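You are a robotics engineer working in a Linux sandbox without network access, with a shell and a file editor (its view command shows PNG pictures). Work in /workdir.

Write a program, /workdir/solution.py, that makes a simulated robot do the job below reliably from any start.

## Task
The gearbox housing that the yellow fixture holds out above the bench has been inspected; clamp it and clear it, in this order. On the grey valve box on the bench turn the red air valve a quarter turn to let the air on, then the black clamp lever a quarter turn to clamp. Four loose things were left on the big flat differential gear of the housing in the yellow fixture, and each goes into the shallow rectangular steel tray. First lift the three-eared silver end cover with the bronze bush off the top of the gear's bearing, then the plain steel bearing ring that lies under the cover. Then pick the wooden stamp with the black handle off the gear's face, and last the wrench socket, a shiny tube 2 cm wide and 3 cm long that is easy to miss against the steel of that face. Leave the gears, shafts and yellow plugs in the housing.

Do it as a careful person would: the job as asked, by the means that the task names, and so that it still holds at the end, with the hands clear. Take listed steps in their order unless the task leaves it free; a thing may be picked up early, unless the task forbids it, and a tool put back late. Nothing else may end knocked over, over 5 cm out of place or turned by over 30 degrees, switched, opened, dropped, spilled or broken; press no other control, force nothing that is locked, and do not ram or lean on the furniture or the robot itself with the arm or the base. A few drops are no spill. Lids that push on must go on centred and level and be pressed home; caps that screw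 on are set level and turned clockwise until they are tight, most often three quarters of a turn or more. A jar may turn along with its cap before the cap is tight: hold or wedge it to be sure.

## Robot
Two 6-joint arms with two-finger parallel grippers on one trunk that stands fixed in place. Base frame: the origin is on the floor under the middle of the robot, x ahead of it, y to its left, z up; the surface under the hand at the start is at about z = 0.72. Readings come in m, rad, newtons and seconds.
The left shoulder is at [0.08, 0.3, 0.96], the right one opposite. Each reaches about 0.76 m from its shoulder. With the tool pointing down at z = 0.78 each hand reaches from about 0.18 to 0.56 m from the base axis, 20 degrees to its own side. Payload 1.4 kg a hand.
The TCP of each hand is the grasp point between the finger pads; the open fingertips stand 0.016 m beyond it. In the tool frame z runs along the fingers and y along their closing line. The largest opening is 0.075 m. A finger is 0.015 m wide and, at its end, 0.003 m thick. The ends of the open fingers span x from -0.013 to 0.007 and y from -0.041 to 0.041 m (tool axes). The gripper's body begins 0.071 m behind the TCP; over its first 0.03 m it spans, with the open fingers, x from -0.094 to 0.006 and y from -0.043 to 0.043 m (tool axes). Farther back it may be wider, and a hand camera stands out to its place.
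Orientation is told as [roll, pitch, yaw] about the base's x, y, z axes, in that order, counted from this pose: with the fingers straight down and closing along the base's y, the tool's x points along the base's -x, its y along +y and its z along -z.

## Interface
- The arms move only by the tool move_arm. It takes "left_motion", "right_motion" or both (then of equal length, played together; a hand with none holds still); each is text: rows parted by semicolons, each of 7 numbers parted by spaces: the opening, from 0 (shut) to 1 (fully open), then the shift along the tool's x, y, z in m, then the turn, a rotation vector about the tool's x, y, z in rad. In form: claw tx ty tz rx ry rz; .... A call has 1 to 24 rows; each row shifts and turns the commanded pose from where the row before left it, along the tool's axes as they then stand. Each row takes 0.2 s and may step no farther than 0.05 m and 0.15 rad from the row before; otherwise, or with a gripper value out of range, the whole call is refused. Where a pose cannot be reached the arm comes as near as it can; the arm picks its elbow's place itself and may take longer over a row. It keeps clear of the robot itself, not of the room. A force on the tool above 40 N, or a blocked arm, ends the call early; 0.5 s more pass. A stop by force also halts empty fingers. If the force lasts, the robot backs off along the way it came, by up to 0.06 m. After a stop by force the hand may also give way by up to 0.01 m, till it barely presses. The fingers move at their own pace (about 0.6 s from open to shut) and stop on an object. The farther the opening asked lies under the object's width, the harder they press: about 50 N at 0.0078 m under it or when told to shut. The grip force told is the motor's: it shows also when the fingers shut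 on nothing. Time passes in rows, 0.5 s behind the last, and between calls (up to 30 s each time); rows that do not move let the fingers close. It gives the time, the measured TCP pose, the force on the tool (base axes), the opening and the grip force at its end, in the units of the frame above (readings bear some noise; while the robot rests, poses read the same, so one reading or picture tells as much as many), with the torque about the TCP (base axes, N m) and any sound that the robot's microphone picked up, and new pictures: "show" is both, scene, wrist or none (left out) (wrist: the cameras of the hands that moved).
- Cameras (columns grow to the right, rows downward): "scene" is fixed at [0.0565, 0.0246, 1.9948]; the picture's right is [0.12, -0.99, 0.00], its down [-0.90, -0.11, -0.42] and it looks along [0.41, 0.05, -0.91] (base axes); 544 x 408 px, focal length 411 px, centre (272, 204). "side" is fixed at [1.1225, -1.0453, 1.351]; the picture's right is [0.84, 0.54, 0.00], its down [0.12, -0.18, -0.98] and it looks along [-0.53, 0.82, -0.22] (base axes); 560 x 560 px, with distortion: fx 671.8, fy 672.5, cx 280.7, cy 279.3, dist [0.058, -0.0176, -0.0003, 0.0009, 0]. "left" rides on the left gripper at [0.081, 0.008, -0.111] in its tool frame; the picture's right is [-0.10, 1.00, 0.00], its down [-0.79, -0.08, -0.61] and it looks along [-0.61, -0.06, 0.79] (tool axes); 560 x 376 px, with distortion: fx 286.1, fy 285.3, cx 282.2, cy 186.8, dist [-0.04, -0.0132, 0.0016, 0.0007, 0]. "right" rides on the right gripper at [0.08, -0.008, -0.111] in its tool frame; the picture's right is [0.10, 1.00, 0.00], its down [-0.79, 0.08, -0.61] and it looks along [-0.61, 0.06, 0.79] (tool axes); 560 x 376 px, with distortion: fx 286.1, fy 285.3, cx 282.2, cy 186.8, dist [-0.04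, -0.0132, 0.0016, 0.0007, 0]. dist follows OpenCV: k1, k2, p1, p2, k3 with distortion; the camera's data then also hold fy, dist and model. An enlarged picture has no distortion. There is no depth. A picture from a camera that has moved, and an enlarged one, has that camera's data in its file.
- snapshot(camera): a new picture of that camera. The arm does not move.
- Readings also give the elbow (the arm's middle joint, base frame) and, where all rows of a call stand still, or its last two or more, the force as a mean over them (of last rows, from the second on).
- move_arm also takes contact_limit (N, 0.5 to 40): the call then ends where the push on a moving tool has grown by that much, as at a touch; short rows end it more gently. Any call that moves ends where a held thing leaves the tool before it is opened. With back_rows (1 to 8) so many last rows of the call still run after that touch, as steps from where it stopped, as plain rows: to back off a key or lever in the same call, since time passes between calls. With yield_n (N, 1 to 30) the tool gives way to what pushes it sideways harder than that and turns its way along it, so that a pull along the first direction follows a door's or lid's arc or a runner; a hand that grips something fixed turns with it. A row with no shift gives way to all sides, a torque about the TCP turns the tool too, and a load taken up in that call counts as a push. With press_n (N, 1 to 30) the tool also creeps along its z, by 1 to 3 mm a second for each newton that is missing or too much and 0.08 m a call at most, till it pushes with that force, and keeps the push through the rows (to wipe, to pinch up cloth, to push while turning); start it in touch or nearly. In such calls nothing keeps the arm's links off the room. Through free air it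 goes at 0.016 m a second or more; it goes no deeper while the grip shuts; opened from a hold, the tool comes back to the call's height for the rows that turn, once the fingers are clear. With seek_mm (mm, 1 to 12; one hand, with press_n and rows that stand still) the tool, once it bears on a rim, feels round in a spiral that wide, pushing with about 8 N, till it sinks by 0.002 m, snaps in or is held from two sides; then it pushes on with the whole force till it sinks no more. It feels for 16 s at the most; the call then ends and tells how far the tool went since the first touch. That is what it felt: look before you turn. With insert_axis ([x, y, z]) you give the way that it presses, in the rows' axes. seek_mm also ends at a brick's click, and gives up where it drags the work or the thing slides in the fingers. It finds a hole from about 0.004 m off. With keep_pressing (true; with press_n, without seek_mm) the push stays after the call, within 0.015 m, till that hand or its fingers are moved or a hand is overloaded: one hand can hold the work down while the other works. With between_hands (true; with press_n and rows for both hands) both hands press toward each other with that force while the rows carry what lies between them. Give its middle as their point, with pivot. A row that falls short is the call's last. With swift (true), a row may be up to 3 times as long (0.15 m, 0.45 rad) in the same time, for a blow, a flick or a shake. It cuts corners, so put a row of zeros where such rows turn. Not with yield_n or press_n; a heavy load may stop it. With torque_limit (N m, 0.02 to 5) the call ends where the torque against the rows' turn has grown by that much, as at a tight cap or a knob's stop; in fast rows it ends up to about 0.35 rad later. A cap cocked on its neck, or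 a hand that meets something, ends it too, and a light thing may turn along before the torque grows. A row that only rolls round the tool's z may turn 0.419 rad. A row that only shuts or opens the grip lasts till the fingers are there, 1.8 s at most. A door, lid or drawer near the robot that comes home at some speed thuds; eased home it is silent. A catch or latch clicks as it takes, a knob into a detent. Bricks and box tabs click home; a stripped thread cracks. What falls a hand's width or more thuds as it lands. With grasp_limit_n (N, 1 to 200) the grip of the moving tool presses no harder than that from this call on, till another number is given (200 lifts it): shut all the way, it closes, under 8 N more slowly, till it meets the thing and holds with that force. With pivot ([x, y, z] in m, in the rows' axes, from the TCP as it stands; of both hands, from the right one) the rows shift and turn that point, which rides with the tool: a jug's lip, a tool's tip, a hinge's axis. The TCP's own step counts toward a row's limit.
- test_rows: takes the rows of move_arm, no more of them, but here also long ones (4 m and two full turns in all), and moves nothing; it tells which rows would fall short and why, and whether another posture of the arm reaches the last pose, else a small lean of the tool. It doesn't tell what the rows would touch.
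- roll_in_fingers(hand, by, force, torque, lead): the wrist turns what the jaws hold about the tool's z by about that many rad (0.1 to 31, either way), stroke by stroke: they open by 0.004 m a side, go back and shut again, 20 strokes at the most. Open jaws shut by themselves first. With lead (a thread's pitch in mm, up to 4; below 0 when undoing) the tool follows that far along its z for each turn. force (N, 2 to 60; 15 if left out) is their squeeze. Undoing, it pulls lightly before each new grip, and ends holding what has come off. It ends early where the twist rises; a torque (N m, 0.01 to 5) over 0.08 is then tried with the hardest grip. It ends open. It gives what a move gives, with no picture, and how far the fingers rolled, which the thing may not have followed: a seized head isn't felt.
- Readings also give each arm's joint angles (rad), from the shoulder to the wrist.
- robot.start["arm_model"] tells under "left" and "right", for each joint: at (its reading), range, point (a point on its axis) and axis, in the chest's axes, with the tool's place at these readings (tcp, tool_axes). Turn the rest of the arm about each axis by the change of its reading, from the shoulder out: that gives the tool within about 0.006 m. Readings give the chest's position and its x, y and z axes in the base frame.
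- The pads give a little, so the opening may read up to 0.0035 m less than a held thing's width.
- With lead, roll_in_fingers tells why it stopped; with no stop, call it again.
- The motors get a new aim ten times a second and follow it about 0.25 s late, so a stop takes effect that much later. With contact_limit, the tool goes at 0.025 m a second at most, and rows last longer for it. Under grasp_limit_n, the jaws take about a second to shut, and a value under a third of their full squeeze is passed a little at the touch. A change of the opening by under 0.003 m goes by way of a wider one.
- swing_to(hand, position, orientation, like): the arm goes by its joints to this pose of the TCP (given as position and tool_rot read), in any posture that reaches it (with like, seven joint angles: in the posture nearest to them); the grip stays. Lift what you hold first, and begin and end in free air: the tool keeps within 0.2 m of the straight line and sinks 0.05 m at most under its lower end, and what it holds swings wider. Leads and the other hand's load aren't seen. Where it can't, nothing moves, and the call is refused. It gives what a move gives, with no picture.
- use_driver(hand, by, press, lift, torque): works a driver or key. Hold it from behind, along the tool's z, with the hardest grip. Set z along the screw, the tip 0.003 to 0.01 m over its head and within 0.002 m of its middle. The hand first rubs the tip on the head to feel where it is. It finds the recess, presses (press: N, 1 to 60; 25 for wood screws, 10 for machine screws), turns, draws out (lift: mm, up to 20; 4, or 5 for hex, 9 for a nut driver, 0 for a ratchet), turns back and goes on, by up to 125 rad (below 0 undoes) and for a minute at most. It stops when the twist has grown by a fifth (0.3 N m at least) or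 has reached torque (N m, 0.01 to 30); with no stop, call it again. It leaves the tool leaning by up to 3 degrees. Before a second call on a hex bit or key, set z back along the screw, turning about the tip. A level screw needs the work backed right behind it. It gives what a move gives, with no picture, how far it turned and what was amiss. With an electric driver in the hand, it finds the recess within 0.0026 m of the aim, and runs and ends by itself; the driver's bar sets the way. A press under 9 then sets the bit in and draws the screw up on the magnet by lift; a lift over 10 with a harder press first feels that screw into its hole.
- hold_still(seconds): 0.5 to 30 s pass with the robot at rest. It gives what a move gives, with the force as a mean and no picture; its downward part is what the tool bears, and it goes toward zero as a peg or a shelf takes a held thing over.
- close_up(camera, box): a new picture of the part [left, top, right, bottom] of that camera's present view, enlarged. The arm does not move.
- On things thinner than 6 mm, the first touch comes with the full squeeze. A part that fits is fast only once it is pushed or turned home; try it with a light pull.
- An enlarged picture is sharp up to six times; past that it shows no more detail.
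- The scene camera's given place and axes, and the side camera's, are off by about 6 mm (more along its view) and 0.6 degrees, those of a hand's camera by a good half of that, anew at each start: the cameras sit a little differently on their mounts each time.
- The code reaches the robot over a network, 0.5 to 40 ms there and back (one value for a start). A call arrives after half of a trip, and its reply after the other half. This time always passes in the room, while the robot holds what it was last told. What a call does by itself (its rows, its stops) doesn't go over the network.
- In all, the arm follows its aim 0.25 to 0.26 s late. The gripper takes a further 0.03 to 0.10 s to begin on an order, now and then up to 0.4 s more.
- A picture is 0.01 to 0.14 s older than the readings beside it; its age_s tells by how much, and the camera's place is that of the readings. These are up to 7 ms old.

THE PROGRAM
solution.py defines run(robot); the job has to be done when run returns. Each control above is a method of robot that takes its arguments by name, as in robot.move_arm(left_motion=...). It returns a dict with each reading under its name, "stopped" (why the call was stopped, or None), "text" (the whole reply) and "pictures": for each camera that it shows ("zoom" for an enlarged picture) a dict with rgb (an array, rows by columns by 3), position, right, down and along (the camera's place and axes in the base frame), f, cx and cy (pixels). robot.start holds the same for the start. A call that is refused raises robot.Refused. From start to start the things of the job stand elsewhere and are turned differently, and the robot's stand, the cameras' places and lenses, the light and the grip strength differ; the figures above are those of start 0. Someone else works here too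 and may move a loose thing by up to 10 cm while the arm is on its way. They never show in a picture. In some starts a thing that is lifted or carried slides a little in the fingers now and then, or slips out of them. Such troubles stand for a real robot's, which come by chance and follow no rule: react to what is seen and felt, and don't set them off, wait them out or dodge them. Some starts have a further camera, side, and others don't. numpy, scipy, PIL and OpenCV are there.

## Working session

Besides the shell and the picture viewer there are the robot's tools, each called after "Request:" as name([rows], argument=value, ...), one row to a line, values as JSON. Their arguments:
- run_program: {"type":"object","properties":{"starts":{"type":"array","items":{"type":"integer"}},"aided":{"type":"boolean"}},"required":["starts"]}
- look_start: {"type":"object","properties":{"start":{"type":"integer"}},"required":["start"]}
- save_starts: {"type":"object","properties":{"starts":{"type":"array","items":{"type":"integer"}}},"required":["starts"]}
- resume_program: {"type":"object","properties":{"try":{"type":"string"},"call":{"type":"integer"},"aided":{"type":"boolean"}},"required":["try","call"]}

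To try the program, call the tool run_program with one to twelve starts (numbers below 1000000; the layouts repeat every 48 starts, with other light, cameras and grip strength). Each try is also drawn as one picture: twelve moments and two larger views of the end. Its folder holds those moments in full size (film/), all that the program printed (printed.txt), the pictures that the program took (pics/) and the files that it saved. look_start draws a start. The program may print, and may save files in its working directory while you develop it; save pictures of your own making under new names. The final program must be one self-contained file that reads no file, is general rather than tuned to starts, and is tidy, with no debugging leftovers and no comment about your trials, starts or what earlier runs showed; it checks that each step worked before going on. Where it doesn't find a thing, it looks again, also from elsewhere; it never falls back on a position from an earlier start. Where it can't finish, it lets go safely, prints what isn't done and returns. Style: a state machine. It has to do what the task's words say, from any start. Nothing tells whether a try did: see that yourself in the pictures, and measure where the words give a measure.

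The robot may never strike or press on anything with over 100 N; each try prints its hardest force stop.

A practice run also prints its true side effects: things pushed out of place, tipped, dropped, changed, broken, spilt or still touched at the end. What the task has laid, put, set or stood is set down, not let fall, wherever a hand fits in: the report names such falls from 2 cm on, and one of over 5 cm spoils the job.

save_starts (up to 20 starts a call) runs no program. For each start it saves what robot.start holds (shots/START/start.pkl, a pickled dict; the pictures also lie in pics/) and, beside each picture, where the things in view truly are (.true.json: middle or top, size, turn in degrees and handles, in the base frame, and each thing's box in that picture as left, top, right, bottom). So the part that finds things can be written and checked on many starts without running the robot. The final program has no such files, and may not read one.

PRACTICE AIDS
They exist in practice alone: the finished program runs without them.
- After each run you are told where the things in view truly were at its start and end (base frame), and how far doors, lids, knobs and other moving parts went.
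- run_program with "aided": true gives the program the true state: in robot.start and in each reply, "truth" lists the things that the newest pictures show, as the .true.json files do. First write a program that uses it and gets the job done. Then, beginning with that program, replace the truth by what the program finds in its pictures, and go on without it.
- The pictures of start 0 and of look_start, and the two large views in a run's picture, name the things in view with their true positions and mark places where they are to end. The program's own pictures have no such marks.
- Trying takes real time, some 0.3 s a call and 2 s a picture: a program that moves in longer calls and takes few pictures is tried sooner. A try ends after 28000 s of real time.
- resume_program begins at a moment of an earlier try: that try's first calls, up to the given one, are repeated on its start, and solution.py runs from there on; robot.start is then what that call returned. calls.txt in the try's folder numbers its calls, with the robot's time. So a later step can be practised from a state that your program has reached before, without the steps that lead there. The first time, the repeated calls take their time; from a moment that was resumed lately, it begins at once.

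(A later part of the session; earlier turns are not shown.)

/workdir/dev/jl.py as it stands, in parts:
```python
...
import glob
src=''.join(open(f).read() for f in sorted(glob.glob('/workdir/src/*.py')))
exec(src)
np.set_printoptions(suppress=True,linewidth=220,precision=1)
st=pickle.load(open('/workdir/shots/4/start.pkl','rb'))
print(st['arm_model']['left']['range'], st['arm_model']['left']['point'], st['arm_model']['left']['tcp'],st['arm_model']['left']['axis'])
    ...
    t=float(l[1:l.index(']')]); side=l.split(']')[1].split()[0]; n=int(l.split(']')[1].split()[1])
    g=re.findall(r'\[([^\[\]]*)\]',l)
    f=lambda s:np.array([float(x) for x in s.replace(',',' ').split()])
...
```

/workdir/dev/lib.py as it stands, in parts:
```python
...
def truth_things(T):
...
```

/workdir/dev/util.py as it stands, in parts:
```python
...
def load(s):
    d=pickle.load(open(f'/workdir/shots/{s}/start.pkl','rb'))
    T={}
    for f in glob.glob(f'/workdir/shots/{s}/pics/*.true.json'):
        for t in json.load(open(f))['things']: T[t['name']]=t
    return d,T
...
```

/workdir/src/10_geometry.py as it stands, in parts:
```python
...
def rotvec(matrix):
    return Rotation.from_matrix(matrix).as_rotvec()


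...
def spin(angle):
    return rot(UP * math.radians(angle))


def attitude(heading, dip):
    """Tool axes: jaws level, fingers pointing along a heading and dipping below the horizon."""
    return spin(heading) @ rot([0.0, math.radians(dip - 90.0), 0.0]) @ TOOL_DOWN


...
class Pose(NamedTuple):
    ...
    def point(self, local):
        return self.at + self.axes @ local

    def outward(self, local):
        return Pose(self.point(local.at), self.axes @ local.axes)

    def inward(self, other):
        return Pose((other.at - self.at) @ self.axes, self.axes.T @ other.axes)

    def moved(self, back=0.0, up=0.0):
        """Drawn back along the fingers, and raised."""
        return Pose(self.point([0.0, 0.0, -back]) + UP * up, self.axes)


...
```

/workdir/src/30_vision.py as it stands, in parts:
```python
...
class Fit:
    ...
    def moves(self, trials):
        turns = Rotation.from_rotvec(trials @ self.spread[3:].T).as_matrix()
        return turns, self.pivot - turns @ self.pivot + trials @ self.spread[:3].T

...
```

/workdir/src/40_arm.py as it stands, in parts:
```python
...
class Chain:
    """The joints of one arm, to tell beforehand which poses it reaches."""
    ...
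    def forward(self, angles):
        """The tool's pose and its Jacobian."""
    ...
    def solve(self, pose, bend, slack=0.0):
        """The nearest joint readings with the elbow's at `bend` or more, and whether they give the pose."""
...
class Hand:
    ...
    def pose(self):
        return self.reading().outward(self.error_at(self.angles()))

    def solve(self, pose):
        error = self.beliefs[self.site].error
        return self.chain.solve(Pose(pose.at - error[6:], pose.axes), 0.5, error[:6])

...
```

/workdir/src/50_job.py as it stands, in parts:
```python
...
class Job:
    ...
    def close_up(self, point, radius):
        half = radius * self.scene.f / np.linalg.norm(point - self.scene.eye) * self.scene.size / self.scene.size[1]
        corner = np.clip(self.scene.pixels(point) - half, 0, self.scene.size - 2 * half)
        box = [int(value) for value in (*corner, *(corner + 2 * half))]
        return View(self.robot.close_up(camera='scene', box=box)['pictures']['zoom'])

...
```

```bash
cd /workdir; awk -F'[][]' '$2+0>=305 && $2+0<370' runs/024_start8/moves.txt | cut -c1-260 | head -30; cd dev; python jl.py 024_start8 305 370 | tail -n +2 | cut -c1-160
```

```text
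[305.7] left 2 cmd [ 339.9  268.3 1299.8] read-cmd [-0.4 -1.8  0.8] [-0.  -0.4 -0.2] F [-0.5  0.1 -6.7] w 42.0 [0.16, -0.31, 0.0, 1.1, 1.14, 1.63, -0.02] []
[322.2] left 8 cmd [ 452.3  326.7 1297.8] read-cmd [-2.9 -1.3  6.2] [ 0.8 -1.1  0.1] F [-3.4 -1.5 -4.4] w 42.0 [-0.32, 0.31, 0.0, 0.38, 1.38, 0.82, -0.52] []
[325.5] left 4 cmd [ 471.6  320.5 1265.7] read-cmd [-0.1 -0.5  8.8] [ 0.4 -2.  -0.1] F [-1.4 -0.5 -5.3] w 42.0 [-0.24, 0.34, 0.0, 0.43, 1.36, 0.94, -0.53] []
[329.1] left 6 cmd [ 481.1  310.3 1234.2] read-cmd [14.6  3.  19.6] [ 1.1 -6.3 -0. ] F [3.2 0.4 1.4] w 42.0 [-0.19, 0.4, 0.0, 0.44, 1.33, 1.01, -0.53] []
[332.6] left 5 cmd [ 482.9  300.5 1209. ] read-cmd [35.1  6.9 32.9] [  1.9 -11.9  -0.2] F [4.9 0.4 0.5] w 42.0 [-0.16, 0.45, 0.0, 0.42, 1.29, 1.03, -0.54] []
[333.7] left 3 cmd [ 489.4  291.6 1197.7] read-cmd [21.7  2.4 10. ] [ 0.6 -5.1 -0.8] F [6.6 0.6 2.3] w 42.0 [-0.13, 0.44, 0.0, 0.52, 1.33, 1.04, -0.52] []
[336.5] left 10 cmd [ 455.3  314.6 1249. ] read-cmd [17.   2.5 21.5] [ 2.  -6.9  0.1] F [-5.  -3.1 -8.9] w 42.0 [-0.23, 0.34, 0.0, 0.45, 1.36, 0.95, -0.55] []
[338.3] left 6 cmd [ 470.3  307.6 1221.3] read-cmd [15.9  3.6 12.6] [ 1.2 -5.3 -0.1] F [4.5 1.2 2.6] w 42.0 [-0.21, 0.38, 0.0, 0.52, 1.36, 0.96, -0.55] []
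[339.5] left 3 cmd [ 481.7  299.8 1215.8] read-cmd [19.6  4.1 18.4] [ 1.1 -7.1 -0.2] F [ -6.   -2.8 -11.7] w 42.0 [-0.16, 0.41, 0.0, 0.49, 1.33, 1.02, -0.54] []
[340.9] left 4 cmd [ 491.4  291.8 1199.5] read-cmd [12.3  1.6  8.3] [ 0.7 -4.1 -0.2] F [-5.6 -2.3 -9.5] w 42.0 [-0.13, 0.42, 0.0, 0.55, 1.34, 1.05, -0.52] []
[343.6] left 9 cmd [ 464.8  315.4 1250.7] read-cmd [11.6  2.8  5.7] [ 0.9 -2.9 -0.2] F [5.4 0.8 3.9] w 42.0 [-0.24, 0.36, 0.0, 0.47, 1.37, 0.92, -0.55] []
[345.1] left 4 cmd [ 475.7  307.4 1237.1] read-cmd [17.9  4.7 19.7] [ 1.2 -6.9 -0.3] F [2.5 0.4 0.3] w 42.0 [-0.2, 0.39, 0.0, 0.44, 1.33, 0.97, -0.55] []
[346.8] left 6 cmd [ 479.6  298.7 1208.7] read-cmd [28.7  5.2 23.4] [ 1.4 -9.4 -0.3] F [ 0.7  0.3 -4.1] w 42.0 [-0.16, 0.43, 0.0, 0.47, 1.32, 1.03, -0.54] []
[348.0] left 3 cmd [ 488.   291.6 1199.2] read-cmd [16.3  1.3  9.2] [ 0.4 -4.4 -0.5] F [3.3 1.6 2.7] w 42.0 [-0.13, 0.42, 0.0, 0.54, 1.34, 1.04, -0.51] []
[350.8] left 9 cmd [ 460.8  315.8 1249.8] read-cmd [25.7  7.  17. ] [ 2.1 -7.   0.2] F [ 5.6 -0.1  0. ] w 42.0 [-0.24, 0.39, 0.0, 0.4, 1.35, 0.94, -0.56] []
[352.5] left 5 cmd [ 462.9  303.5 1226.7] read-cmd [16.1  2.2 15.2] [ 1.1 -5.8 -0.2] F [-1.7 -0.7 -6.1] w 42.0 [-0.19, 0.35, 0.0, 0.52, 1.37, 0.97, -0.54] []
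[353.9] left 4 cmd [ 481.4  301.2 1213.2] read-cmd [21.3  3.9 30.1] [ 1.3 -9.6 -0.4] F [ -6.1  -3.3 -11.9] w 42.0 [-0.17, 0.41, 0.0, 0.46, 1.32, 1.01, -0.54] []
[355.4] left 5 cmd [ 493.8  292.7 1193.6] read-cmd [ 9.   1.5 12.8] [ 0.5 -4.4 -0.3] F [ -7.6  -1.4 -10.5] w 42.0 [-0.13, 0.41, 0.0, 0.56, 1.34, 1.05, -0.52] []
[358.0] left 9 cmd [ 468.1  315.5 1246.2] read-cmd [11.8  1.7  8.7] [ 1.2 -3.7 -0.2] F [ 1.5 -1.6 -3.4] w 42.0 [-0.23, 0.36, 0.0, 0.47, 1.36, 0.94, -0.55] []
[359.4] left 3 cmd [ 475.5  308.4 1234.1] read-cmd [16.8  3.5 26.6] [ 1.8 -8.2 -0.2] F [-4.6 -0.9 -7.2] w 42.0 [-0.2, 0.39, 0.0, 0.43, 1.33, 0.97, -0.55] []
[361.4] left 6 cmd [ 481.6  300.1 1203.2] read-cmd [36.3  5.8 39.6] [  2.2 -13.6  -0.3] F [ -3.7  -2.  -10. ] w 42.0 [-0.16, 0.45, 0.0, 0.42, 1.29, 1.03, -0.54] []
[362.6] left 3 cmd [ 490.9  292.6 1196. ] read-cmd [16.8  2.3 21.5] [ 0.9 -6.8 -0.5] F [5.6 1.4 7.8] w 42.2 [-0.13, 0.43, 0.0, 0.5, 1.33, 1.04, -0.52] []
[364.1] left 3 cmd [ 490.9  292.6 1196. ] read-cmd [ 9.2 -3.6 25.7] [ 0.1 -6.7 -0.9] F [2.7 0.1 6.1] w 0.1 [-0.13, 0.41, 0.0, 0.52, 1.34, 1.03, -0.51] []
[365.5] left 3 cmd [ 490.9  292.6 1196. ] read-cmd [13.8 -1.  12.3] [ 0.4 -4.5 -0.3] F [ 2.6 -0.4  1.2] w 42.1 [-0.13, 0.42, 0.0, 0.54, 1.34, 1.04, -0.51] []
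[369.5] left 15 cmd [ 454.8  326.7 1284.3] read-cmd [ 0.4 -2.  -0.2] [ 0.6 -0.2 -0.3] F [2.5 0.2 1.1] w 42.1 [-0.32, 0.31, 0.0, 0.46, 1.37, 0.79, -0.53] []
 305.7 l  2 dcmd [   0.0    2.3   -6.4    2.0   -0.5    0.1] read-cmd [  0.6  -0.3   0.4  -0.5   0.4   0.1] F [-0.5  0.1 -6.7]
 322.2 l  8 dcmd [ -27.2   34.8  -38.3   12.3  -46.5  -28.3] read-cmd [  0.3   0.5  -2.5   1.0   0.5  -0.3] F [-3.4 -1.5 -4.4]
 325.5 l  4 dcmd [   4.8    2.6    0.7    1.0    7.5   -0.9] read-cmd [  0.0  -0.5  -0.4  -1.2  -0.1   0.0] F [-1.4 -0.5 -5.3]
 329.1 l  6 dcmd [   3.0    3.9   -1.1    3.8    4.0   -0.0] read-cmd [ -0.1  -0.9   1.2  -6.7  -0.1   0.1] F [3.2 0.4 1.4]
 332.6 l  5 dcmd [   1.9    2.3   -1.6    4.2    1.4   -0.2] read-cmd [ -0.3  -0.4   1.7 -13.2  -0.4  -0.3] F [4.9 0.4 0.5]
 333.7 l  3 dcmd [   1.6   -2.9    9.6   -6.4    0.9    1.5] read-cmd [ -0.2   1.9  -2.2  -4.5  -0.8  -0.7] F [6.6 0.6 2.3]
 336.5 l 10 dcmd [  -6.3   -3.7   -5.8    3.9   -6.6   -2.4] read-cmd [  0.4  -0.1  -0.4  -6.7   0.7  -0.0] F [-5.  -3.1 -8.9]
 338.3 l  6 dcmd [   1.6    2.9    2.0   -0.4    1.3    0.2] read-cmd [ -0.0  -0.7   1.6  -6.2  -0.1  -0.2] F [4.5 1.2 2.6]
 339.5 l  3 dcmd [   3.1    2.3   -2.7    0.4    3.7    0.7] read-cmd [ -0.2  -1.3   2.6  -8.4  -0.4  -0.3] F [ -6.   -2.8 -11.7]
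 340.9 l  4 dcmd [   1.5    0.5    3.5   -2.4    1.4    1.2] read-cmd [  0.0  -1.2   2.6  -5.4  -0.0  -0.3] F [-5.6 -2.3 -9.5]
 343.6 l  9 dcmd [  -6.3   -5.1   -2.2   -0.3   -7.4   -1.7] read-cmd [  0.0   0.4   0.1  -3.4  -0.0  -0.3] F [5.4 0.8 3.9]
 345.1 l  4 dcmd [   2.7    2.8   -2.9    1.9    3.5   -0.1] read-cmd [ -0.4  -0.6   1.3  -7.6  -0.7  -0.2] F [2.5 0.4 0.3]
 346.8 l  6 dcmd [   2.2    2.9   -0.1    3.2    3.3    0.6] read-cmd [ -0.2  -1.2   3.2 -11.3  -0.5  -0.3] F [ 0.7  0.3 -4.1]
 348.0 l  3 dcmd [   1.6   -2.2    7.1   -5.5    0.6    1.7] read-cmd [ -0.1   0.4   0.1  -4.7  -0.5  -0.3] F [3.3 1.6 2.7]
 350.8 l  9 dcmd [  -6.4   -2.2   -7.9    3.9   -6.7   -2.9] read-cmd [  0.1   0.9  -0.0  -8.1   0.4  -0.2] F [ 5.6 -0.1  0. ]
 352.5 l  5 dcmd [   2.8   -0.7    5.5   -0.4    2.2    1.0] read-cmd [  0.1  -0.7   1.3  -6.5  -0.1  -0.1] F [-1.7 -0.7 -6.1]
 353.9 l  4 dcmd [   1.5    4.0   -3.5    0.3    3.0    0.1] read-cmd [ -0.3  -1.3   1.3  -9.6  -0.8  -0.1] F [ -6.1  -3.3 -11.9]
 355.4 l  5 dcmd [   2.2   -0.1    5.7   -4.1    1.9    1.3] read-cmd [ -0.2  -1.2   1.3  -4.4  -0.4  -0.3] F [ -7.6  -1.4 -10.5]
 358.0 l  9 dcmd [  -6.1   -3.7   -5.0    1.2   -6.9   -1.7] read-cmd [  0.2  -0.3   1.1  -4.5   0.2  -0.3] F [ 1.5 -1.6 -3.4]
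 359.4 l  3 dcmd [   2.0    2.2   -1.5    1.6    2.1   -0.0] read-cmd [ -0.0  -0.8   0.4  -7.8  -0.1  -0.3] F [-4.6 -0.9 -7.2]
 361.4 l  6 dcmd [   2.3    4.1   -3.1    5.0    3.6    0.5] read-cmd [ -0.1  -1.4   2.9 -15.1  -0.3  -0.3] F [ -3.7  -2.  -10. ]
 362.6 l  3 dcmd [   1.8   -3.2    9.7   -7.9    0.8    1.4] read-cmd [ -0.1   0.6  -2.3  -4.9  -0.5  -0.5] F [5.6 1.4 7.8]
 364.1 l  3 dcmd [  -0.4    0.4   -0.1    0.4   -0.1   -0.1] read-cmd [  0.3  -1.0  -1.0  -4.8  -1.0   0.2] F [2.7 0.1 6.1]
 365.5 l  3 dcmd [  -0.0   -0.5    0.6   -0.5   -0.3    0.0] read-cmd [  0.3   0.1  -0.4  -4.3  -0.1   0.2] F [ 2.6 -0.4  1.2]
 369.5 l 15 dcmd [ -11.1   -6.0   -5.3   -2.4  -14.9   -0.5] read-cmd [  0.5  -0.2   0.3  -0.2   0.4  -0.5] F [2.5 0.2 1.1]
```

```bash
cd /workdir; grep -n -E " (332\.[0-9]|329\.[0-9]|361\.[0-9])" runs/024_start8/calls.txt | cut -c1-160; ls shots/8/pics runs/024_start8/film; python - <<'EOF'
import cv2,glob
fs=sorted(glob.glob('/workdir/runs/024_start8/film/*'))
for f in fs: print(f, cv2.imread(f).shape if f.endswith(('png','jpg')) else '')
EOF
```

```text
198:198 329.1 s move_arm
201:201 332.6 s move_arm
217:217 361.4 s move_arm
runs/024_start8/film:
00_0s.png
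01_26s.png
02_48s.png
03_78s.png
04_112s.png
05_134s.png
06_168s.png
07_203s.png
08_247s.png
09_322s.png
10_373s.png
11_377s.png

shots/8/pics:
000_left.json
000_left.png
000_left.true.json
000_right.json
000_right.png
000_right.true.json
000_scene.json
000_scene.png
000_scene.true.json
000_side.json
000_side.png
000_side.true.json
/workdir/runs/024_start8/film/00_0s.png (400, 640, 3)
/workdir/runs/024_start8/film/01_26s.png (400, 640, 3)
/workdir/runs/024_start8/film/02_48s.png (400, 640, 3)
/workdir/runs/024_start8/film/03_78s.png (400, 640, 3)
/workdir/runs/024_start8/film/04_112s.png (400, 640, 3)
/workdir/runs/024_start8/film/05_134s.png (400, 640, 3)
/workdir/runs/024_start8/film/06_168s.png (400, 640, 3)
/workdir/runs/024_start8/film/07_203s.png (400, 640, 3)
/workdir/runs/024_start8/film/08_247s.png (400, 640, 3)
/workdir/runs/024_start8/film/09_322s.png (400, 640, 3)
/workdir/runs/024_start8/film/10_373s.png (400, 640, 3)
/workdir/runs/024_start8/film/11_377s.png (400, 640, 3)
```

```bash
cd /workdir; cat > solution.py <<'EOF'
import numpy as np, cv2
def run(robot):
    for k in range(2):
        r = robot.hold_still(seconds=1.0)
        print(r['left_position'], r['left_tool_rot'], r['left_contact_force'], r['left_torque'], r['left_joint angles'])
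    ims = []
    for cam, w in (('side', 90), ('scene', 110)):
        p = robot.snapshot(camera=cam)['pictures'][cam]
        q = np.array([0.42, 0.32, 1.27]) - p['position']
        u = p['cx'] + p['f'] * q @ p['right'] / (q @ p['along']); v = p['cy'] + p['f'] * q @ p['down'] / (q @ p['along'])
        z = robot.close_up(camera=cam, box=[max(0, int(u - w)), int(v - w), int(u + w), int(v + w)])['pictures']['zoom']
        ims.append(cv2.resize(z['rgb'], (600, 600)))
    cv2.imwrite('view.png', np.hstack(ims)[..., ::-1])
    print(robot.test_rows(left_motion='0.56 0 0 0.001 0 0 0')['text'])
EOF
```

```text
(no output)
```

Request:
resume_program(try="024_start8", call=201)

```text
start 8: the program ran to its end; ended at 335 s after 7 calls; force stops 1, the hardest at 40 N; side effects: none; picture: runs/029_start8/film.png
truly, at the start (base frame, m): red air valve middle [0.53, -0.146, 0.794], turned to 0.0 degrees (shut 0.0, open 90.0); black clamp lever middle [0.546, -0.255, 0.794], turned to 90.0 degrees (shut 0.0, open 90.0); bearing end cover middle [0.58, 0.246, 1.227], turned -90.0 degrees; steel drip tray middle [0.307, -0.179, 0.732], turned -163.0 degrees; bearing outer ring middle [0.577, 0.249, 1.209], turned -90.0 degrees; inspection stamp middle [0.508, 0.208, 1.195], turned -59.0 degrees; socket middle [0.515, 0.29, 1.175], turned -90.0 degrees; taper roller bearing middle [0.51, 0.31, 0.735], turned -90.0 degrees; taper roller bearing middle [0.51, 0.23, 0.735], turned -60.0 degrees; taper roller bearing middle [0.51, 0.15, 0.735], turned -30.0 degrees; blue parts tray middle [0.56, 0.19, 0.729], turned -90.0 degrees; taper roller bearing middle [0.51, 0.07, 0.735], turned 0.0 degrees; differential gear middle [0.577, 0.249, 1.111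], turned -39.0 degrees; plugs drawer middle [0.336, -0.07, 0.597], slid to 0.0 (shut 0.0, open 0.36); gauge plunger middle [0.59, -0.63, 0.801], slid to -0.0 (shut 0.0, open 0.037); bolts drawer middle [0.336, -0.57, 0.597], slid to 0.0 (shut 0.0, open 0.36)
truly, at the end (base frame, m): red air valve middle [0.546, -0.13, 0.794], turned to 90.0 degrees (shut 0.0, open 90.0); black clamp lever middle [0.53, -0.271, 0.794], turned to -0.0 degrees (shut 0.0, open 90.0); bearing end cover middle [0.341, -0.213, 0.734], turned 167.0 degrees; steel drip tray middle [0.307, -0.179, 0.732], turned -163.0 degrees; bearing outer ring middle [0.262, -0.14, 0.732], turned -163.0 degrees; inspection stamp middle [0.318, -0.118, 0.758], turned -111.0 degrees; socket middle [0.516, 0.291, 1.175], turned -91.0 degrees; differential gear middle [0.577, 0.249, 1.111], turned -39.0 degrees; wide-gear output shaft middle [0.708, 0.261, 1.079], turned -5.0 degrees; short-pinion output shaft middle [0.632, 0.135, 1.082], turned -22.0 degrees; gearbox housing middle [0.656, 0.218, 1.061], turned -39.0 degrees; input shaft middle [0.736, 0.173, 1.125], turned 12.0 degrees; yellow dust plug middle [0.807, 0.227, 1.151], turned -66.0 degrees; yellow dust plug middle [0.693, 0.053, 1.151], turned -66.0 degrees; gauge lifting lever middle [0.595, -0.674, 0.858], turned to -0.0 degrees (shut 0.0, open 60.0); gauge plunger middle [0.59, -0.63, 0.801], slid to -0.0 (shut 0.0, open 0.037)
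truly, parts that move: red air valve turns from 0 (shut) to 90 (open) degrees: 0 at the start, 0 to 90 on the way, 90 at the end; black clamp lever turns from 0 (shut) to 90 (open) degrees: 90 at the start, -0 to 90 on the way, -0 at the end; plugs drawer slides from 0 (shut) to 360 (open) mm: 0 at the start, 0 to 0 on the way, 0 at the end; gauge plunger slides from 0 (shut) to 37 (open) mm: -0 at the start, -0 to -0 on the way, -0 at the end; bolts drawer slides from 0 (shut) to 360 (open) mm: 0 at the start, 0 to 0 on the way, 0 at the end; gauge lifting lever turns from 0 (shut) to 60 (open) degrees: -0 at the start, -0 to -0 on the way, -0 at the end; bronze bush slides from 0 (shut) to 11 (open) mm: 0 at the start, 0 to 0 on the way, 0 at the end; yellow clamp jaw slides from -3 (shut) to 40 (open) mm: 0.7 at the start, 0.7 to 0.7 on the way, 0.7 at the end
[0.5138, 0.3042, 1.229] [0.27, -1.004, -0.799] [-4.8, -2.6, -10.2] [0.11, -1.25, 0.02] [-0.154, 0.442, 0.0, 0.466, 1.307, 1.038, -0.532]
[0.5138, 0.3042, 1.229] [0.271, -1.004, -0.801] [-4.3, -2.2, -10.4] [0.09, -1.27, -0.02] [-0.154, 0.442, 0.0, 0.466, 1.307, 1.038, -0.532]
every row is in reach
```

View /workdir/runs/029_start8/view.png

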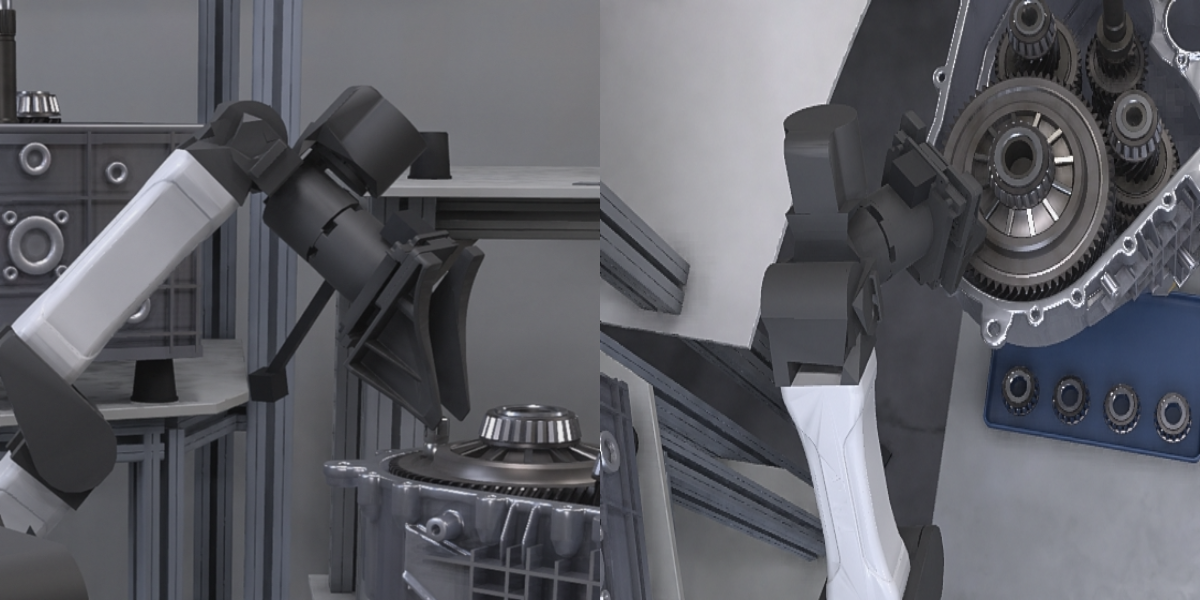

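```bash
cd /workdir/dev; cat > jl2.py <<'EOF'
import sys,re,pickle,numpy as np,glob
exec(''.join(open(f).read() for f in sorted(glob.glob('/workdir/src/*.py'))))
np.set_printoptions(suppress=True,linewidth=220,precision=2)
st=pickle.load(open('/workdir/shots/4/start.pkl','rb'))
ch={s:Chain(st,s) for s in('left','right')}
rows=[]
for fn in sorted(glob.glob('/workdir/runs/*/moves.txt')):
  for l in open(fn):
    try:
        t=float(l[1:l.index(']')]); side=l.split(']')[1].split()[0]
        g=re.findall(r'\[([^\[\]]*)\]',l)
        f=lambda s:np.array([float(x) for x in s.replace(',',' ').split()])
        cmd,d,r,F,q=map(f,g[1:6]); q=q[ch[side].free]
    except Exception as e: continue
    dq=np.linalg.solve(ch[side].forward(q)[1],np.r_[d/1000,np.radians(r)])
    if q[3]>1.2 and '024_start8' not in fn: rows.append((round(q[4],1),q[3],q[5],np.degrees(dq[3]),np.degrees(dq[1:4].sum()),fn.split('/')[3],t,side,cmd[2]))
for r in sorted(rows): print('yaw %.1f pitch %.2f roll %.2f err %.1f sum %.1f'%r[:5],*r[5:])
EOF
python jl2.py | head -70
```

```text
yaw 0.9 pitch 1.29 roll -0.41 err 0.2 sum -0.7 024_start0 287.2 left 1255.0
yaw 1.0 pitch 1.24 roll -0.40 err 0.2 sum -0.2 024_start0 297.2 left 1194.5
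yaw 1.0 pitch 1.27 roll -0.41 err 1.6 sum -0.4 024_start0 294.1 left 1207.6
yaw 1.0 pitch 1.31 roll -0.41 err 0.3 sum -0.5 024_start0 290.9 left 1223.4
yaw 1.5 pitch 1.22 roll 0.00 err -0.3 sum -0.4 021_start4 35.2 left 1254.2
yaw 1.5 pitch 1.24 roll -0.04 err -1.2 sum -0.4 022_start4 120.1 left 1286.4
yaw 1.5 pitch 1.40 roll -0.02 err 3.1 sum 4.1 022_start4 37.6 left 1251.2
yaw 1.5 pitch 1.42 roll -0.03 err 4.2 sum 4.3 021_start4 62.5 left 1274.4
yaw 1.6 pitch 1.21 roll 0.01 err 0.8 sum 2.1 024_start0 184.8 left 1275.4
yaw 1.6 pitch 1.21 roll 0.02 err -0.6 sum 0.5 020_start0 226.6 left 1277.0
yaw 1.6 pitch 1.21 roll 0.02 err -0.2 sum 0.9 020_start0 180.5 left 1270.7
yaw 1.6 pitch 1.21 roll 0.02 err 1.1 sum 0.0 024_start0 229.8 left 1260.6
yaw 1.6 pitch 1.22 roll -0.00 err -0.6 sum -0.4 019_start0 83.5 left 1270.0
yaw 1.6 pitch 1.22 roll -0.00 err -0.6 sum -0.4 024_start0 89.8 left 1270.0
yaw 1.6 pitch 1.22 roll 0.01 err -1.6 sum -0.4 020_start15 208.9 left 1286.0
yaw 1.6 pitch 1.22 roll 0.02 err -0.5 sum 0.5 020_start15 238.9 left 1285.7
yaw 1.6 pitch 1.23 roll 0.00 err -0.3 sum -0.2 020_start15 89.7 left 1270.0
yaw 1.6 pitch 1.23 roll -0.00 err -0.2 sum -0.3 013_start0 79.1 left 1270.0
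yaw 1.6 pitch 1.23 roll 0.00 err 0.1 sum -0.3 020_start0 86.3 left 1270.0
yaw 1.6 pitch 1.23 roll 0.02 err -0.4 sum -0.2 020_start15 269.5 left 1284.1
yaw 1.6 pitch 1.23 roll 0.04 err -0.5 sum -0.5 013_start0 141.3 left 1273.5
yaw 1.6 pitch 1.23 roll 0.04 err 1.7 sum 2.8 024_start0 123.8 left 1299.8
yaw 1.6 pitch 1.24 roll 0.00 err -0.5 sum 1.5 020_start15 179.8 left 1304.7
yaw 1.6 pitch 1.24 roll -0.00 err -0.2 sum -0.5 013_start15 89.0 left 1270.0
yaw 1.6 pitch 1.24 roll -0.00 err 0.1 sum -0.5 018_start15 92.7 left 1270.0
yaw 1.6 pitch 1.25 roll -0.00 err 0.1 sum -0.2 024_start4 91.3 left 1270.0
yaw 1.6 pitch 1.26 roll -0.01 err -0.2 sum -0.2 013_start8 83.2 left 1270.0
yaw 1.6 pitch 1.26 roll -0.00 err 0.8 sum -0.4 020_start15 152.1 left 1284.3
yaw 1.6 pitch 1.27 roll 0.02 err 0.7 sum 0.0 024_start0 226.2 left 1286.4
yaw 1.6 pitch 1.28 roll 0.00 err 1.5 sum -0.2 021_start4 10.3 left 1270.0
yaw 1.6 pitch 1.28 roll 0.00 err 1.6 sum -0.3 022_start4 8.0 left 1270.0
yaw 1.6 pitch 1.29 roll -0.03 err 0.7 sum -0.4 021_start4 93.2 left 1244.4
yaw 1.6 pitch 1.29 roll -0.02 err 2.2 sum 2.8 020_start15 120.6 left 1312.1
yaw 1.6 pitch 1.32 roll -0.04 err 1.1 sum -0.3 022_start4 67.9 left 1250.3
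yaw 1.9 pitch 1.34 roll 0.13 err -0.0 sum 0.0 019_start0 176.2 left 1300.4
yaw 1.9 pitch 1.36 roll 0.13 err -0.0 sum 0.0 019_start0 176.9 left 1303.8
yaw 1.9 pitch 1.39 roll 0.13 err -0.0 sum 0.0 019_start0 177.6 left 1303.5
yaw 2.0 pitch 1.21 roll 0.14 err -0.0 sum 0.0 019_start0 172.2 left 1307.2
yaw 2.0 pitch 1.23 roll 0.14 err -0.0 sum 0.0 019_start0 173.1 left 1304.5
yaw 2.0 pitch 1.27 roll 0.14 err -0.0 sum 0.0 019_start0 173.9 left 1305.6
yaw 2.0 pitch 1.30 roll 0.14 err -0.0 sum 0.0 019_start0 174.7 left 1305.2
yaw 2.0 pitch 1.32 roll 0.14 err -0.0 sum 0.0 019_start0 175.4 left 1302.8
```

```bash
cd /workdir/dev; cat > rad.py <<'EOF'
from lib import *
np.set_printoptions(precision=1)
for run in sys.argv[1:] if 'sys' in dir() else __import__('sys').argv[1:]:
    n=int(run.split('start')[1]); st=pickle.load(open(f'/workdir/shots/{n}/start.pkl','rb'))
    _,T=load(n) if False else (None,None)
    tj={t['name']:t for t in json.load(open(f'/workdir/shots/{n}/pics/000_scene.true.json'))['things']} if isinstance(json.load(open(f'/workdir/shots/{n}/pics/000_scene.true.json')),dict) else {t['name']:t for t in json.load(open(f'/workdir/shots/{n}/pics/000_scene.true.json'))}
    TT=truth_things(tj)
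    print(run)
    for f in sorted(glob.glob(f'/workdir/runs/{run}/look*.pkl')):
        L=pickle.load(open(f,'rb')); s=L['side']; ch=Chain(st,s); r=L['reply']
        name,at,yaw=[t for t in L['things'] if t[0] in('gear','VALVE_BOX')][0]
        true=TT['gear' if name=='gear' else 'box']
        cam=Pose(L['eye'],L['axes']); m=Pose(*L['mount'])
        tool=cam.outward(m.inward(Pose(np.zeros(3),np.eye(3))))
        tool=Pose(true.at,spin(true.yaw)).outward(Pose(at,spin(yaw)).inward(tool)) if L['site']!='tray' else Pose(tool.at+true.at-at,tool.axes)
        read=Pose(np.array(r[s+'_position']),Rotation.from_euler('xyz',r[s+'_tool_rot']).as_matrix()@TOOL_DOWN)
        q=np.array(r[s+'_joint angles'])[ch.free]
        fk,J=ch.forward(q)
        d=np.r_[tool.at-read.at,rotvec(tool.axes@read.axes.T)]
        # least squares with elbow fixed, plus a radial stretch
        wr=fk.at+np.cross(J[3:,3],J[:3,3])  # nearest point on wrist axis
        rad=(wr-ch.shoulder); rad-=J[3:,3]*(rad@J[3:,3]); rad/=np.linalg.norm(rad)
        A=J.copy(); A[:,2]=np.r_[rad,0,0,0]
        x=np.linalg.solve(A,d)
        print(' ',L['n'],L['site'],s[0],'laden' if L['laden'] else '     ','e %.2f'%L['e'],'q',np.round(q,2).tolist(),'d',d[:3]*1000,'rot',np.degrees(d[3:]),'-> base %.1f sh %.1f radial %.1f wr %.1f yaw %.1f roll %.1f'%(*np.degrees(x[:2]),x[2]*1000,*np.degrees(x[3:])))
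EOF
python rad.py 024_start4 024_start8 020_start15 2>&1 | cut -c1-200 | head -90
```

```text
024_start4
  4 levers r       e 0.80 q [0.26, 0.72, 1.23, 0.71, 1.57, -0.0] d [-1.7 -0.6  3.9] rot [ 2.3 -1.5 -2.9] -> base -0.4 sh -0.6 radial -8.7 wr -1.4 yaw -0.5 roll 3.0
  6 levers r       e 0.78 q [0.28, 0.75, 1.2, 0.73, 1.58, -0.05] d [-2.4  2.1  3.5] rot [ 2.4 -1.4 -2.4] -> base -0.2 sh -0.6 radial -8.7 wr -1.4 yaw -0.8 roll 2.9
  8 levers r       e 0.80 q [0.27, 0.76, 1.2, 0.74, 1.59, -0.05] d [-1.4 -0.2  3.5] rot [ 2.1 -1.4 -3. ] -> base -0.4 sh -0.6 radial -7.9 wr -1.3 yaw -0.4 roll 3.1
  10 levers r       e 0.81 q [0.27, 0.75, 1.2, 0.74, 1.57, -0.06] d [-1.4 -0.4  3.5] rot [ 2.3 -1.4 -2.9] -> base -0.4 sh -0.6 radial -8.1 wr -1.4 yaw -0.6 roll 3.0
  15 gear l       e 0.35 q [0.01, 0.15, 0.69, 1.25, 1.57, -0.0] d [-13.2   3.5  20.7] rot [-1.9 -3.9  1.2] -> base -1.0 sh -2.9 radial -1.3 wr -1.0 yaw -0.8 roll 1.7
  16 gear l       e 0.53 q [0.14, 0.32, 0.98, 0.46, 1.9, 0.01] d [-18.9   0.4  20. ] rot [-2.3 -5.   0.1] -> base 0.1 sh -2.6 radial -14.9 wr -2.1 yaw -0.1 roll 1.7
  18 gear l       e 0.47 q [0.12, 0.46, 0.84, 0.48, 1.88, 0.0] d [-19.   -2.5  19.1] rot [-2.7 -4.6  0.2] -> base 0.3 sh -2.4 radial -15.3 wr -1.7 yaw 0.0 roll 2.3
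  20 gear l       e 0.52 q [0.09, 0.6, 0.62, 0.51, 1.86, -0.01] d [-21.7  -1.8  17.3] rot [-3.2 -4.3 -0.3] -> base -0.1 sh -2.5 radial -17.9 wr -1.3 yaw -0.8 roll 2.8
024_start8
  4 levers r       e 0.75 q [0.21, 0.3, 1.88, 0.48, 1.56, -0.0] d [-0.9 -0.1  1.8] rot [ 1.4  0.3 -2.4] -> base -0.4 sh -0.3 radial 0.1 wr 0.3 yaw -0.4 roll 2.4
  6 levers r       e 0.71 q [0.24, 0.3, 1.89, 0.47, 1.59, -0.03] d [-1.7  0.8  1.5] rot [ 1.5  0.1 -1.8] -> base -0.3 sh -0.4 radial -1.4 wr 0.2 yaw -0.6 roll 2.0
  8 levers r       e 0.75 q [0.23, 0.3, 1.89, 0.48, 1.6, -0.02] d [-1.8 -0.4  1.6] rot [ 1.5  0.  -2.3] -> base -0.4 sh -0.4 radial -1.9 wr 0.1 yaw -0.5 roll 2.3
  10 levers r       e 0.74 q [0.24, 0.3, 1.88, 0.49, 1.59, -0.02] d [-1.6 -0.3  1.5] rot [ 1.5  0.  -2.2] -> base -0.4 sh -0.4 radial -1.9 wr 0.1 yaw -0.5 roll 2.2
  15 gear l       e 0.43 q [0.09, -0.21, 1.04, 1.26, 1.56, -0.01] d [  8.1   1.6 -32.6] rot [-0.5  8.9  0.2] -> base -1.6 sh 3.9 radial 2.0 wr 4.9 yaw -1.9 roll 0.5
  16 gear l       e 0.54 q [0.1, 0.16, 0.63, 1.01, 1.56, -0.02] d [ 13.8   4.5 -38.4] rot [ 0.2  9.2 -0.8] -> base -2.0 sh 3.2 radial 7.7 wr 6.0 yaw -2.9 roll 0.1
  18 gear l       e 0.46 q [0.12, 0.17, 0.76, 0.86, 1.59, -0.02] d [ 15.2   4.9 -39.9] rot [ 0.   8.7 -0.4] -> base -1.8 sh 3.3 radial 6.4 wr 5.3 yaw -2.4 roll 0.5
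  20 gear l       e 0.45 q [0.12, 0.2, 0.83, 0.77, 1.59, -0.02] d [ 14.5   2.7 -39.8] rot [ 0.4  8.8 -0.8] -> base -1.3 sh 3.3 radial 8.6 wr 5.5 yaw -2.1 roll 0.1
  22 tray l laden e 0.38 q [1.09, 0.78, 1.23, 0.65, 1.57, -0.04] d [ 13.6  38.9 -23.1] rot [6.5 4.2 1.8] -> base -3.6 sh 1.7 radial -0.7 wr 6.0 yaw -1.4 roll -1.3
  23 tray l laden e 0.72 q [0.98, 0.91, 1.28, 0.17, 0.87, -0.71] d [ 16.9  35.7 -27.1] rot [7.6 6.1 1.3] -> base -3.8 sh 0.8 radial 8.3 wr 9.9 yaw -2.4 roll -1.6
  24 tray l       e 0.73 q [1.17, 0.67, 1.33, 0.47, 1.59, -0.01] d [ 21.2  37.5 -24.5] rot [7.9 5.3 1. ] -> base -4.5 sh 1.1 radial 6.5 wr 8.3 yaw -3.6 roll -1.6
  28 gear l       e 0.43 q [0.11, -0.3, 1.1, 1.16, 1.58, -0.01] d [ 10.8   2.5 -33.4] rot [-0.   9.5 -0.5] -> base -2.8 sh 3.8 radial 4.4 wr 5.6 yaw -3.4 roll -0.2
  29 gear l       e 0.44 q [0.11, 0.26, 0.51, 1.13, 1.59, -0.01] d [ 11.3   2.5 -39.7] rot [-0.1  9.1 -0.2] -> base -1.2 sh 3.3 radial 6.1 wr 5.8 yaw -1.7 roll 0.6
  31 gear l       e 0.41 q [0.11, 0.34, 0.5, 1.1, 1.58, -0.02] d [  8.6   3.9 -41.5] rot [-0.4  9.5 -0. ] -> base -1.3 sh 3.3 radial 6.4 wr 6.1 yaw -1.8 roll 0.8
  33 gear l       e 0.43 q [0.11, 0.42, 0.44, 1.09, 1.57, -0.03] d [  4.8   4.7 -46.3] rot [-0.   9.5  0.6] -> base -0.9 sh 3.2 radial 2.2 wr 6.3 yaw -0.7 roll 0.8
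  35 tray l laden e 0.67 q [1.17, 0.66, 1.39, 0.45, 1.62, 0.0] d [ 20.9  38.7 -23.8] rot [8.  5.4 0.8] -> base -4.7 sh 1.1 radial 6.1 wr 8.3 yaw -3.8 roll -1.9
  36 tray l laden e 0.67 q [1.16, 0.52, 2.08, -0.45, 1.4, -0.17] d [ 21.1  34.6 -34.7] rot [8.7 5.3 0.3] -> base -5.2 sh 0.9 radial 5.6 wr 9.5 yaw -4.9 roll -1.6
  37 tray l       e 0.71 q [1.17, 0.66, 1.35, 0.45, 1.61, -0.0] d [ 23.   37.4 -24.9] rot [8.  5.5 0.7] -> base -4.8 sh 1.1 radial 7.2 wr 8.3 yaw -4.1 roll -1.9
  40 gear l       e 0.43 q [0.12, -0.28, 1.06, 1.16, 1.59, -0.03] d [ 11.8   0.2 -35.7] rot [-0.2  9.   0.2] -> base -1.4 sh 3.8 radial 0.8 wr 5.1 yaw -1.5 roll 0.8
  41 gear l       e 0.40 q [0.2, 0.16, 0.48, 1.28, 1.56, -0.04] d [ 11.9   4.9 -37.8] rot [0.4 8.8 0.1] -> base -2.3 sh 3.3 radial 2.5 wr 5.3 yaw -2.6 roll 0.5
  43 gear l       e 0.36 q [0.22, 0.25, 0.48, 1.29, 1.57, -0.04] d [  9.3   6.5 -37.3] rot [0.4 8.9 0.2] -> base -2.4 sh 3.4 radial 3.8 wr 5.4 yaw -2.7 roll 0.5
  45 gear l       e 0.36 q [0.23, 0.31, 0.43, 1.3, 1.59, -0.03] d [  7.6   7.4 -39.2] rot [0.5 9.3 0. ] -> base -2.4 sh 3.4 radial 4.2 wr 5.8 yaw -2.9 roll 0.3
  47 tray l laden e 0.64 q [1.18, 0.66, 1.38, 0.44, 1.61, 0.02] d [ 22.5  39.7 -23.2] rot [8.1 5.5 1.3] -> base -4.8 sh 0.9 radial 6.5 wr 8.6 yaw -3.7 roll -1.6
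  48 tray l laden e 0.64 q [1.07, 0.4, 2.26, -0.74, 1.52, -0.06] d [ 20.9  24.7 -39.9] rot [8.2 5.7 0.1] -> base -5.1 sh 1.1 radial 9.0 wr 8.9 yaw -5.0 roll -0.7
  49 tray l       e 0.67 q [1.17, 0.65, 1.37, 0.45, 1.6, -0.0] d [ 21.1  37.6 -23.3] rot [8.3 5.4 1.4] -> base -4.5 sh 0.9 radial 8.5 wr 8.8 yaw -3.2 roll -1.3
  51 gear l       e 0.47 q [0.16, -0.31, 1.1, 1.14, 1.63, -0.02] d [ 12.7   2.  -35.9] rot [ 0.   9.1 -0.1] -> base -2.8 sh 3.9 radial 0.6 wr 5.1 yaw -3.2 roll 0.3
  52 gear l       e 0.45 q [-0.32, 0.32, 0.38, 1.38, 0.82, -0.52] d [ 14.2  -5.3 -38.7] rot [-4.1  9.1 -1.1] -> base 1.1 sh 4.3 radial 1.9 wr 4.7 yaw -0.5 roll 1.3
  53 gear l       e 0.53 q [-0.24, 0.35, 0.43, 1.35, 0.94, -0.53] d [ 11.1  -5.5 -35.5] rot [-2.8  8.5 -0.3] -> base 1.2 sh 3.8 radial 3.8 wr 4.3 yaw 0.4 roll 1.3
  54 gear l       e 0.54 q [-0.19, 0.4, 0.44, 1.33, 1.01, -0.53] d [  5.4  -5.1 -35.9] rot [-2.5  8.9  1.1] -> base 1.1 sh 3.3 radial 3.3 wr 4.8 yaw 1.4 roll 2.2
020_start15
```

```bash
cd /workdir/dev; cat > far.py <<'EOF'
from lib import *
np.set_printoptions(precision=1)
seen={}
for n in range(48):
    tj=json.load(open(f'/workdir/shots/{n}/pics/000_scene.true.json')); tj=tj['things'] if isinstance(tj,dict) else tj
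    c=[t for t in tj if t['name']=='bearing outer ring'][0]['centre']; seen.setdefault(tuple(np.round(c[:2],3)),[]).append(n)
for k in sorted(seen): print(k,seen[k])
st=pickle.load(open('/workdir/shots/4/start.pkl','rb')); ch=Chain(st,'left')
def margin(pose,err):
    # radial reserve (mm) of the wrist against the elbow at 0.42
    p=Pose(pose.at-err[6:],pose.axes)
    lo,hi=-0.06,0.08
    u=np.array([0.74,0,0.67])
    for _ in range(10):
        m=(lo+hi)/2
        if ch.solve(Pose(p.at+u*m,p.axes),0.42,err[:6])[1]: lo=m
        else: hi=m
    return lo*1000
err=np.r_[np.radians([0.2,-0.7,-0.4,-2.8,-0.4,2.8]),-0.0182,-0.0028,-0.0031]
g=np.array([0.6808,0.293,FACE_Z])
print('cover')
for h,hd,d,s in((16.5,11,6,4),(16.5,11,6,8),(26,0,4,8),(26,0,6,8),(26,0,8,8),(26,0,6,10)):
    p=Pose(g+UP*(0.056+h/1000),attitude(hd,d)).moved(back=s/1000); c=p.point([0.081,0.008,-0.111])
    print(h,hd,d,s,'margin %.1f'%margin(p,err),'cam',(c-g)*1000)
print('ring')
for h in(0,4,10):
  for hd in(-33,-27,-20,20):
    print(h,hd,['%d: %.0f (r %.0f)'%(d,margin(p,err),1000*np.linalg.norm((p.point([0.081,0.008,-0.111])-g)[:2])) for d in(2,4,6,8,10) for p in[Pose(g+UP*(0.04+h/1000),attitude(hd,d)).moved(back=0.008)]])
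EOF
python far.py
```

```text
(np.float64(0.577), np.float64(0.249)) [8, 28, 36, 37, 39]
(np.float64(0.627), np.float64(0.249)) [0, 1, 3, 5, 6, 10, 12, 17, 18, 23, 24, 26, 27, 29, 32, 38, 40, 41, 43, 44, 47]
(np.float64(0.627), np.float64(0.299)) [9, 11, 13, 30, 34, 46]
(np.float64(0.627), np.float64(0.349)) [7, 35]
(np.float64(0.654), np.float64(-0.303)) [19]
(np.float64(0.677), np.float64(0.249)) [2, 14, 21, 22, 25, 31, 33, 42]
(np.float64(0.677), np.float64(0.299)) [4, 15, 16, 20, 45]
cover
16.5 11 6 4 margin -3.1 cam [-122.1  -15.6    4. ]
16.5 11 6 8 margin -0.7 cam [-126.   -16.3    4.4]
26 0 4 8 margin 4.0 cam [-124.4    8.     9.5]
26 0 6 8 margin -3.5 cam [-126.8    8.    13.9]
26 0 8 8 margin -11.3 cam [-129.1    8.    18.3]
26 0 6 10 margin -2.3 cam [-128.8    8.    14.1]
ring
0 -33 ['2: 10 (r 122)', '4: 2 (r 125)', '6: -5 (r 127)', '8: -13 (r 129)', '10: -20 (r 132)']
0 -27 ['2: 19 (r 122)', '4: 12 (r 125)', '6: 5 (r 127)', '8: -3 (r 129)', '10: -11 (r 132)']
0 -20 ['2: 28 (r 122)', '4: 21 (r 125)', '6: 14 (r 127)', '8: 6 (r 129)', '10: -1 (r 132)']
0 20 ['2: 27 (r 122)', '4: 20 (r 125)', '6: 13 (r 127)', '8: 5 (r 129)', '10: -2 (r 132)']
4 -33 ['2: 7 (r 122)', '4: 0 (r 125)', '6: -7 (r 127)', '8: -15 (r 129)', '10: -23 (r 132)']
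4 -27 ['2: 17 (r 122)', '4: 10 (r 125)', '6: 2 (r 127)', '8: -5 (r 129)', '10: -13 (r 132)']
4 -20 ['2: 25 (r 122)', '4: 18 (r 125)', '6: 11 (r 127)', '8: 4 (r 129)', '10: -4 (r 132)']
4 20 ['2: 25 (r 122)', '4: 18 (r 125)', '6: 10 (r 127)', '8: 3 (r 129)', '10: -5 (r 132)']
10 -33 ['2: 4 (r 122)', '4: -4 (r 125)', '6: -11 (r 127)', '8: -19 (r 129)', '10: -27 (r 132)']
10 -27 ['2: 13 (r 122)', '4: 6 (r 125)', '6: -2 (r 127)', '8: -9 (r 129)', '10: -17 (r 132)']
10 -20 ['2: 22 (r 122)', '4: 15 (r 125)', '6: 7 (r 127)', '8: -0 (r 129)', '10: -8 (r 132)']
10 20 ['2: 21 (r 122)', '4: 14 (r 125)', '6: 6 (r 127)', '8: -1 (r 129)', '10: -9 (r 132)']
```

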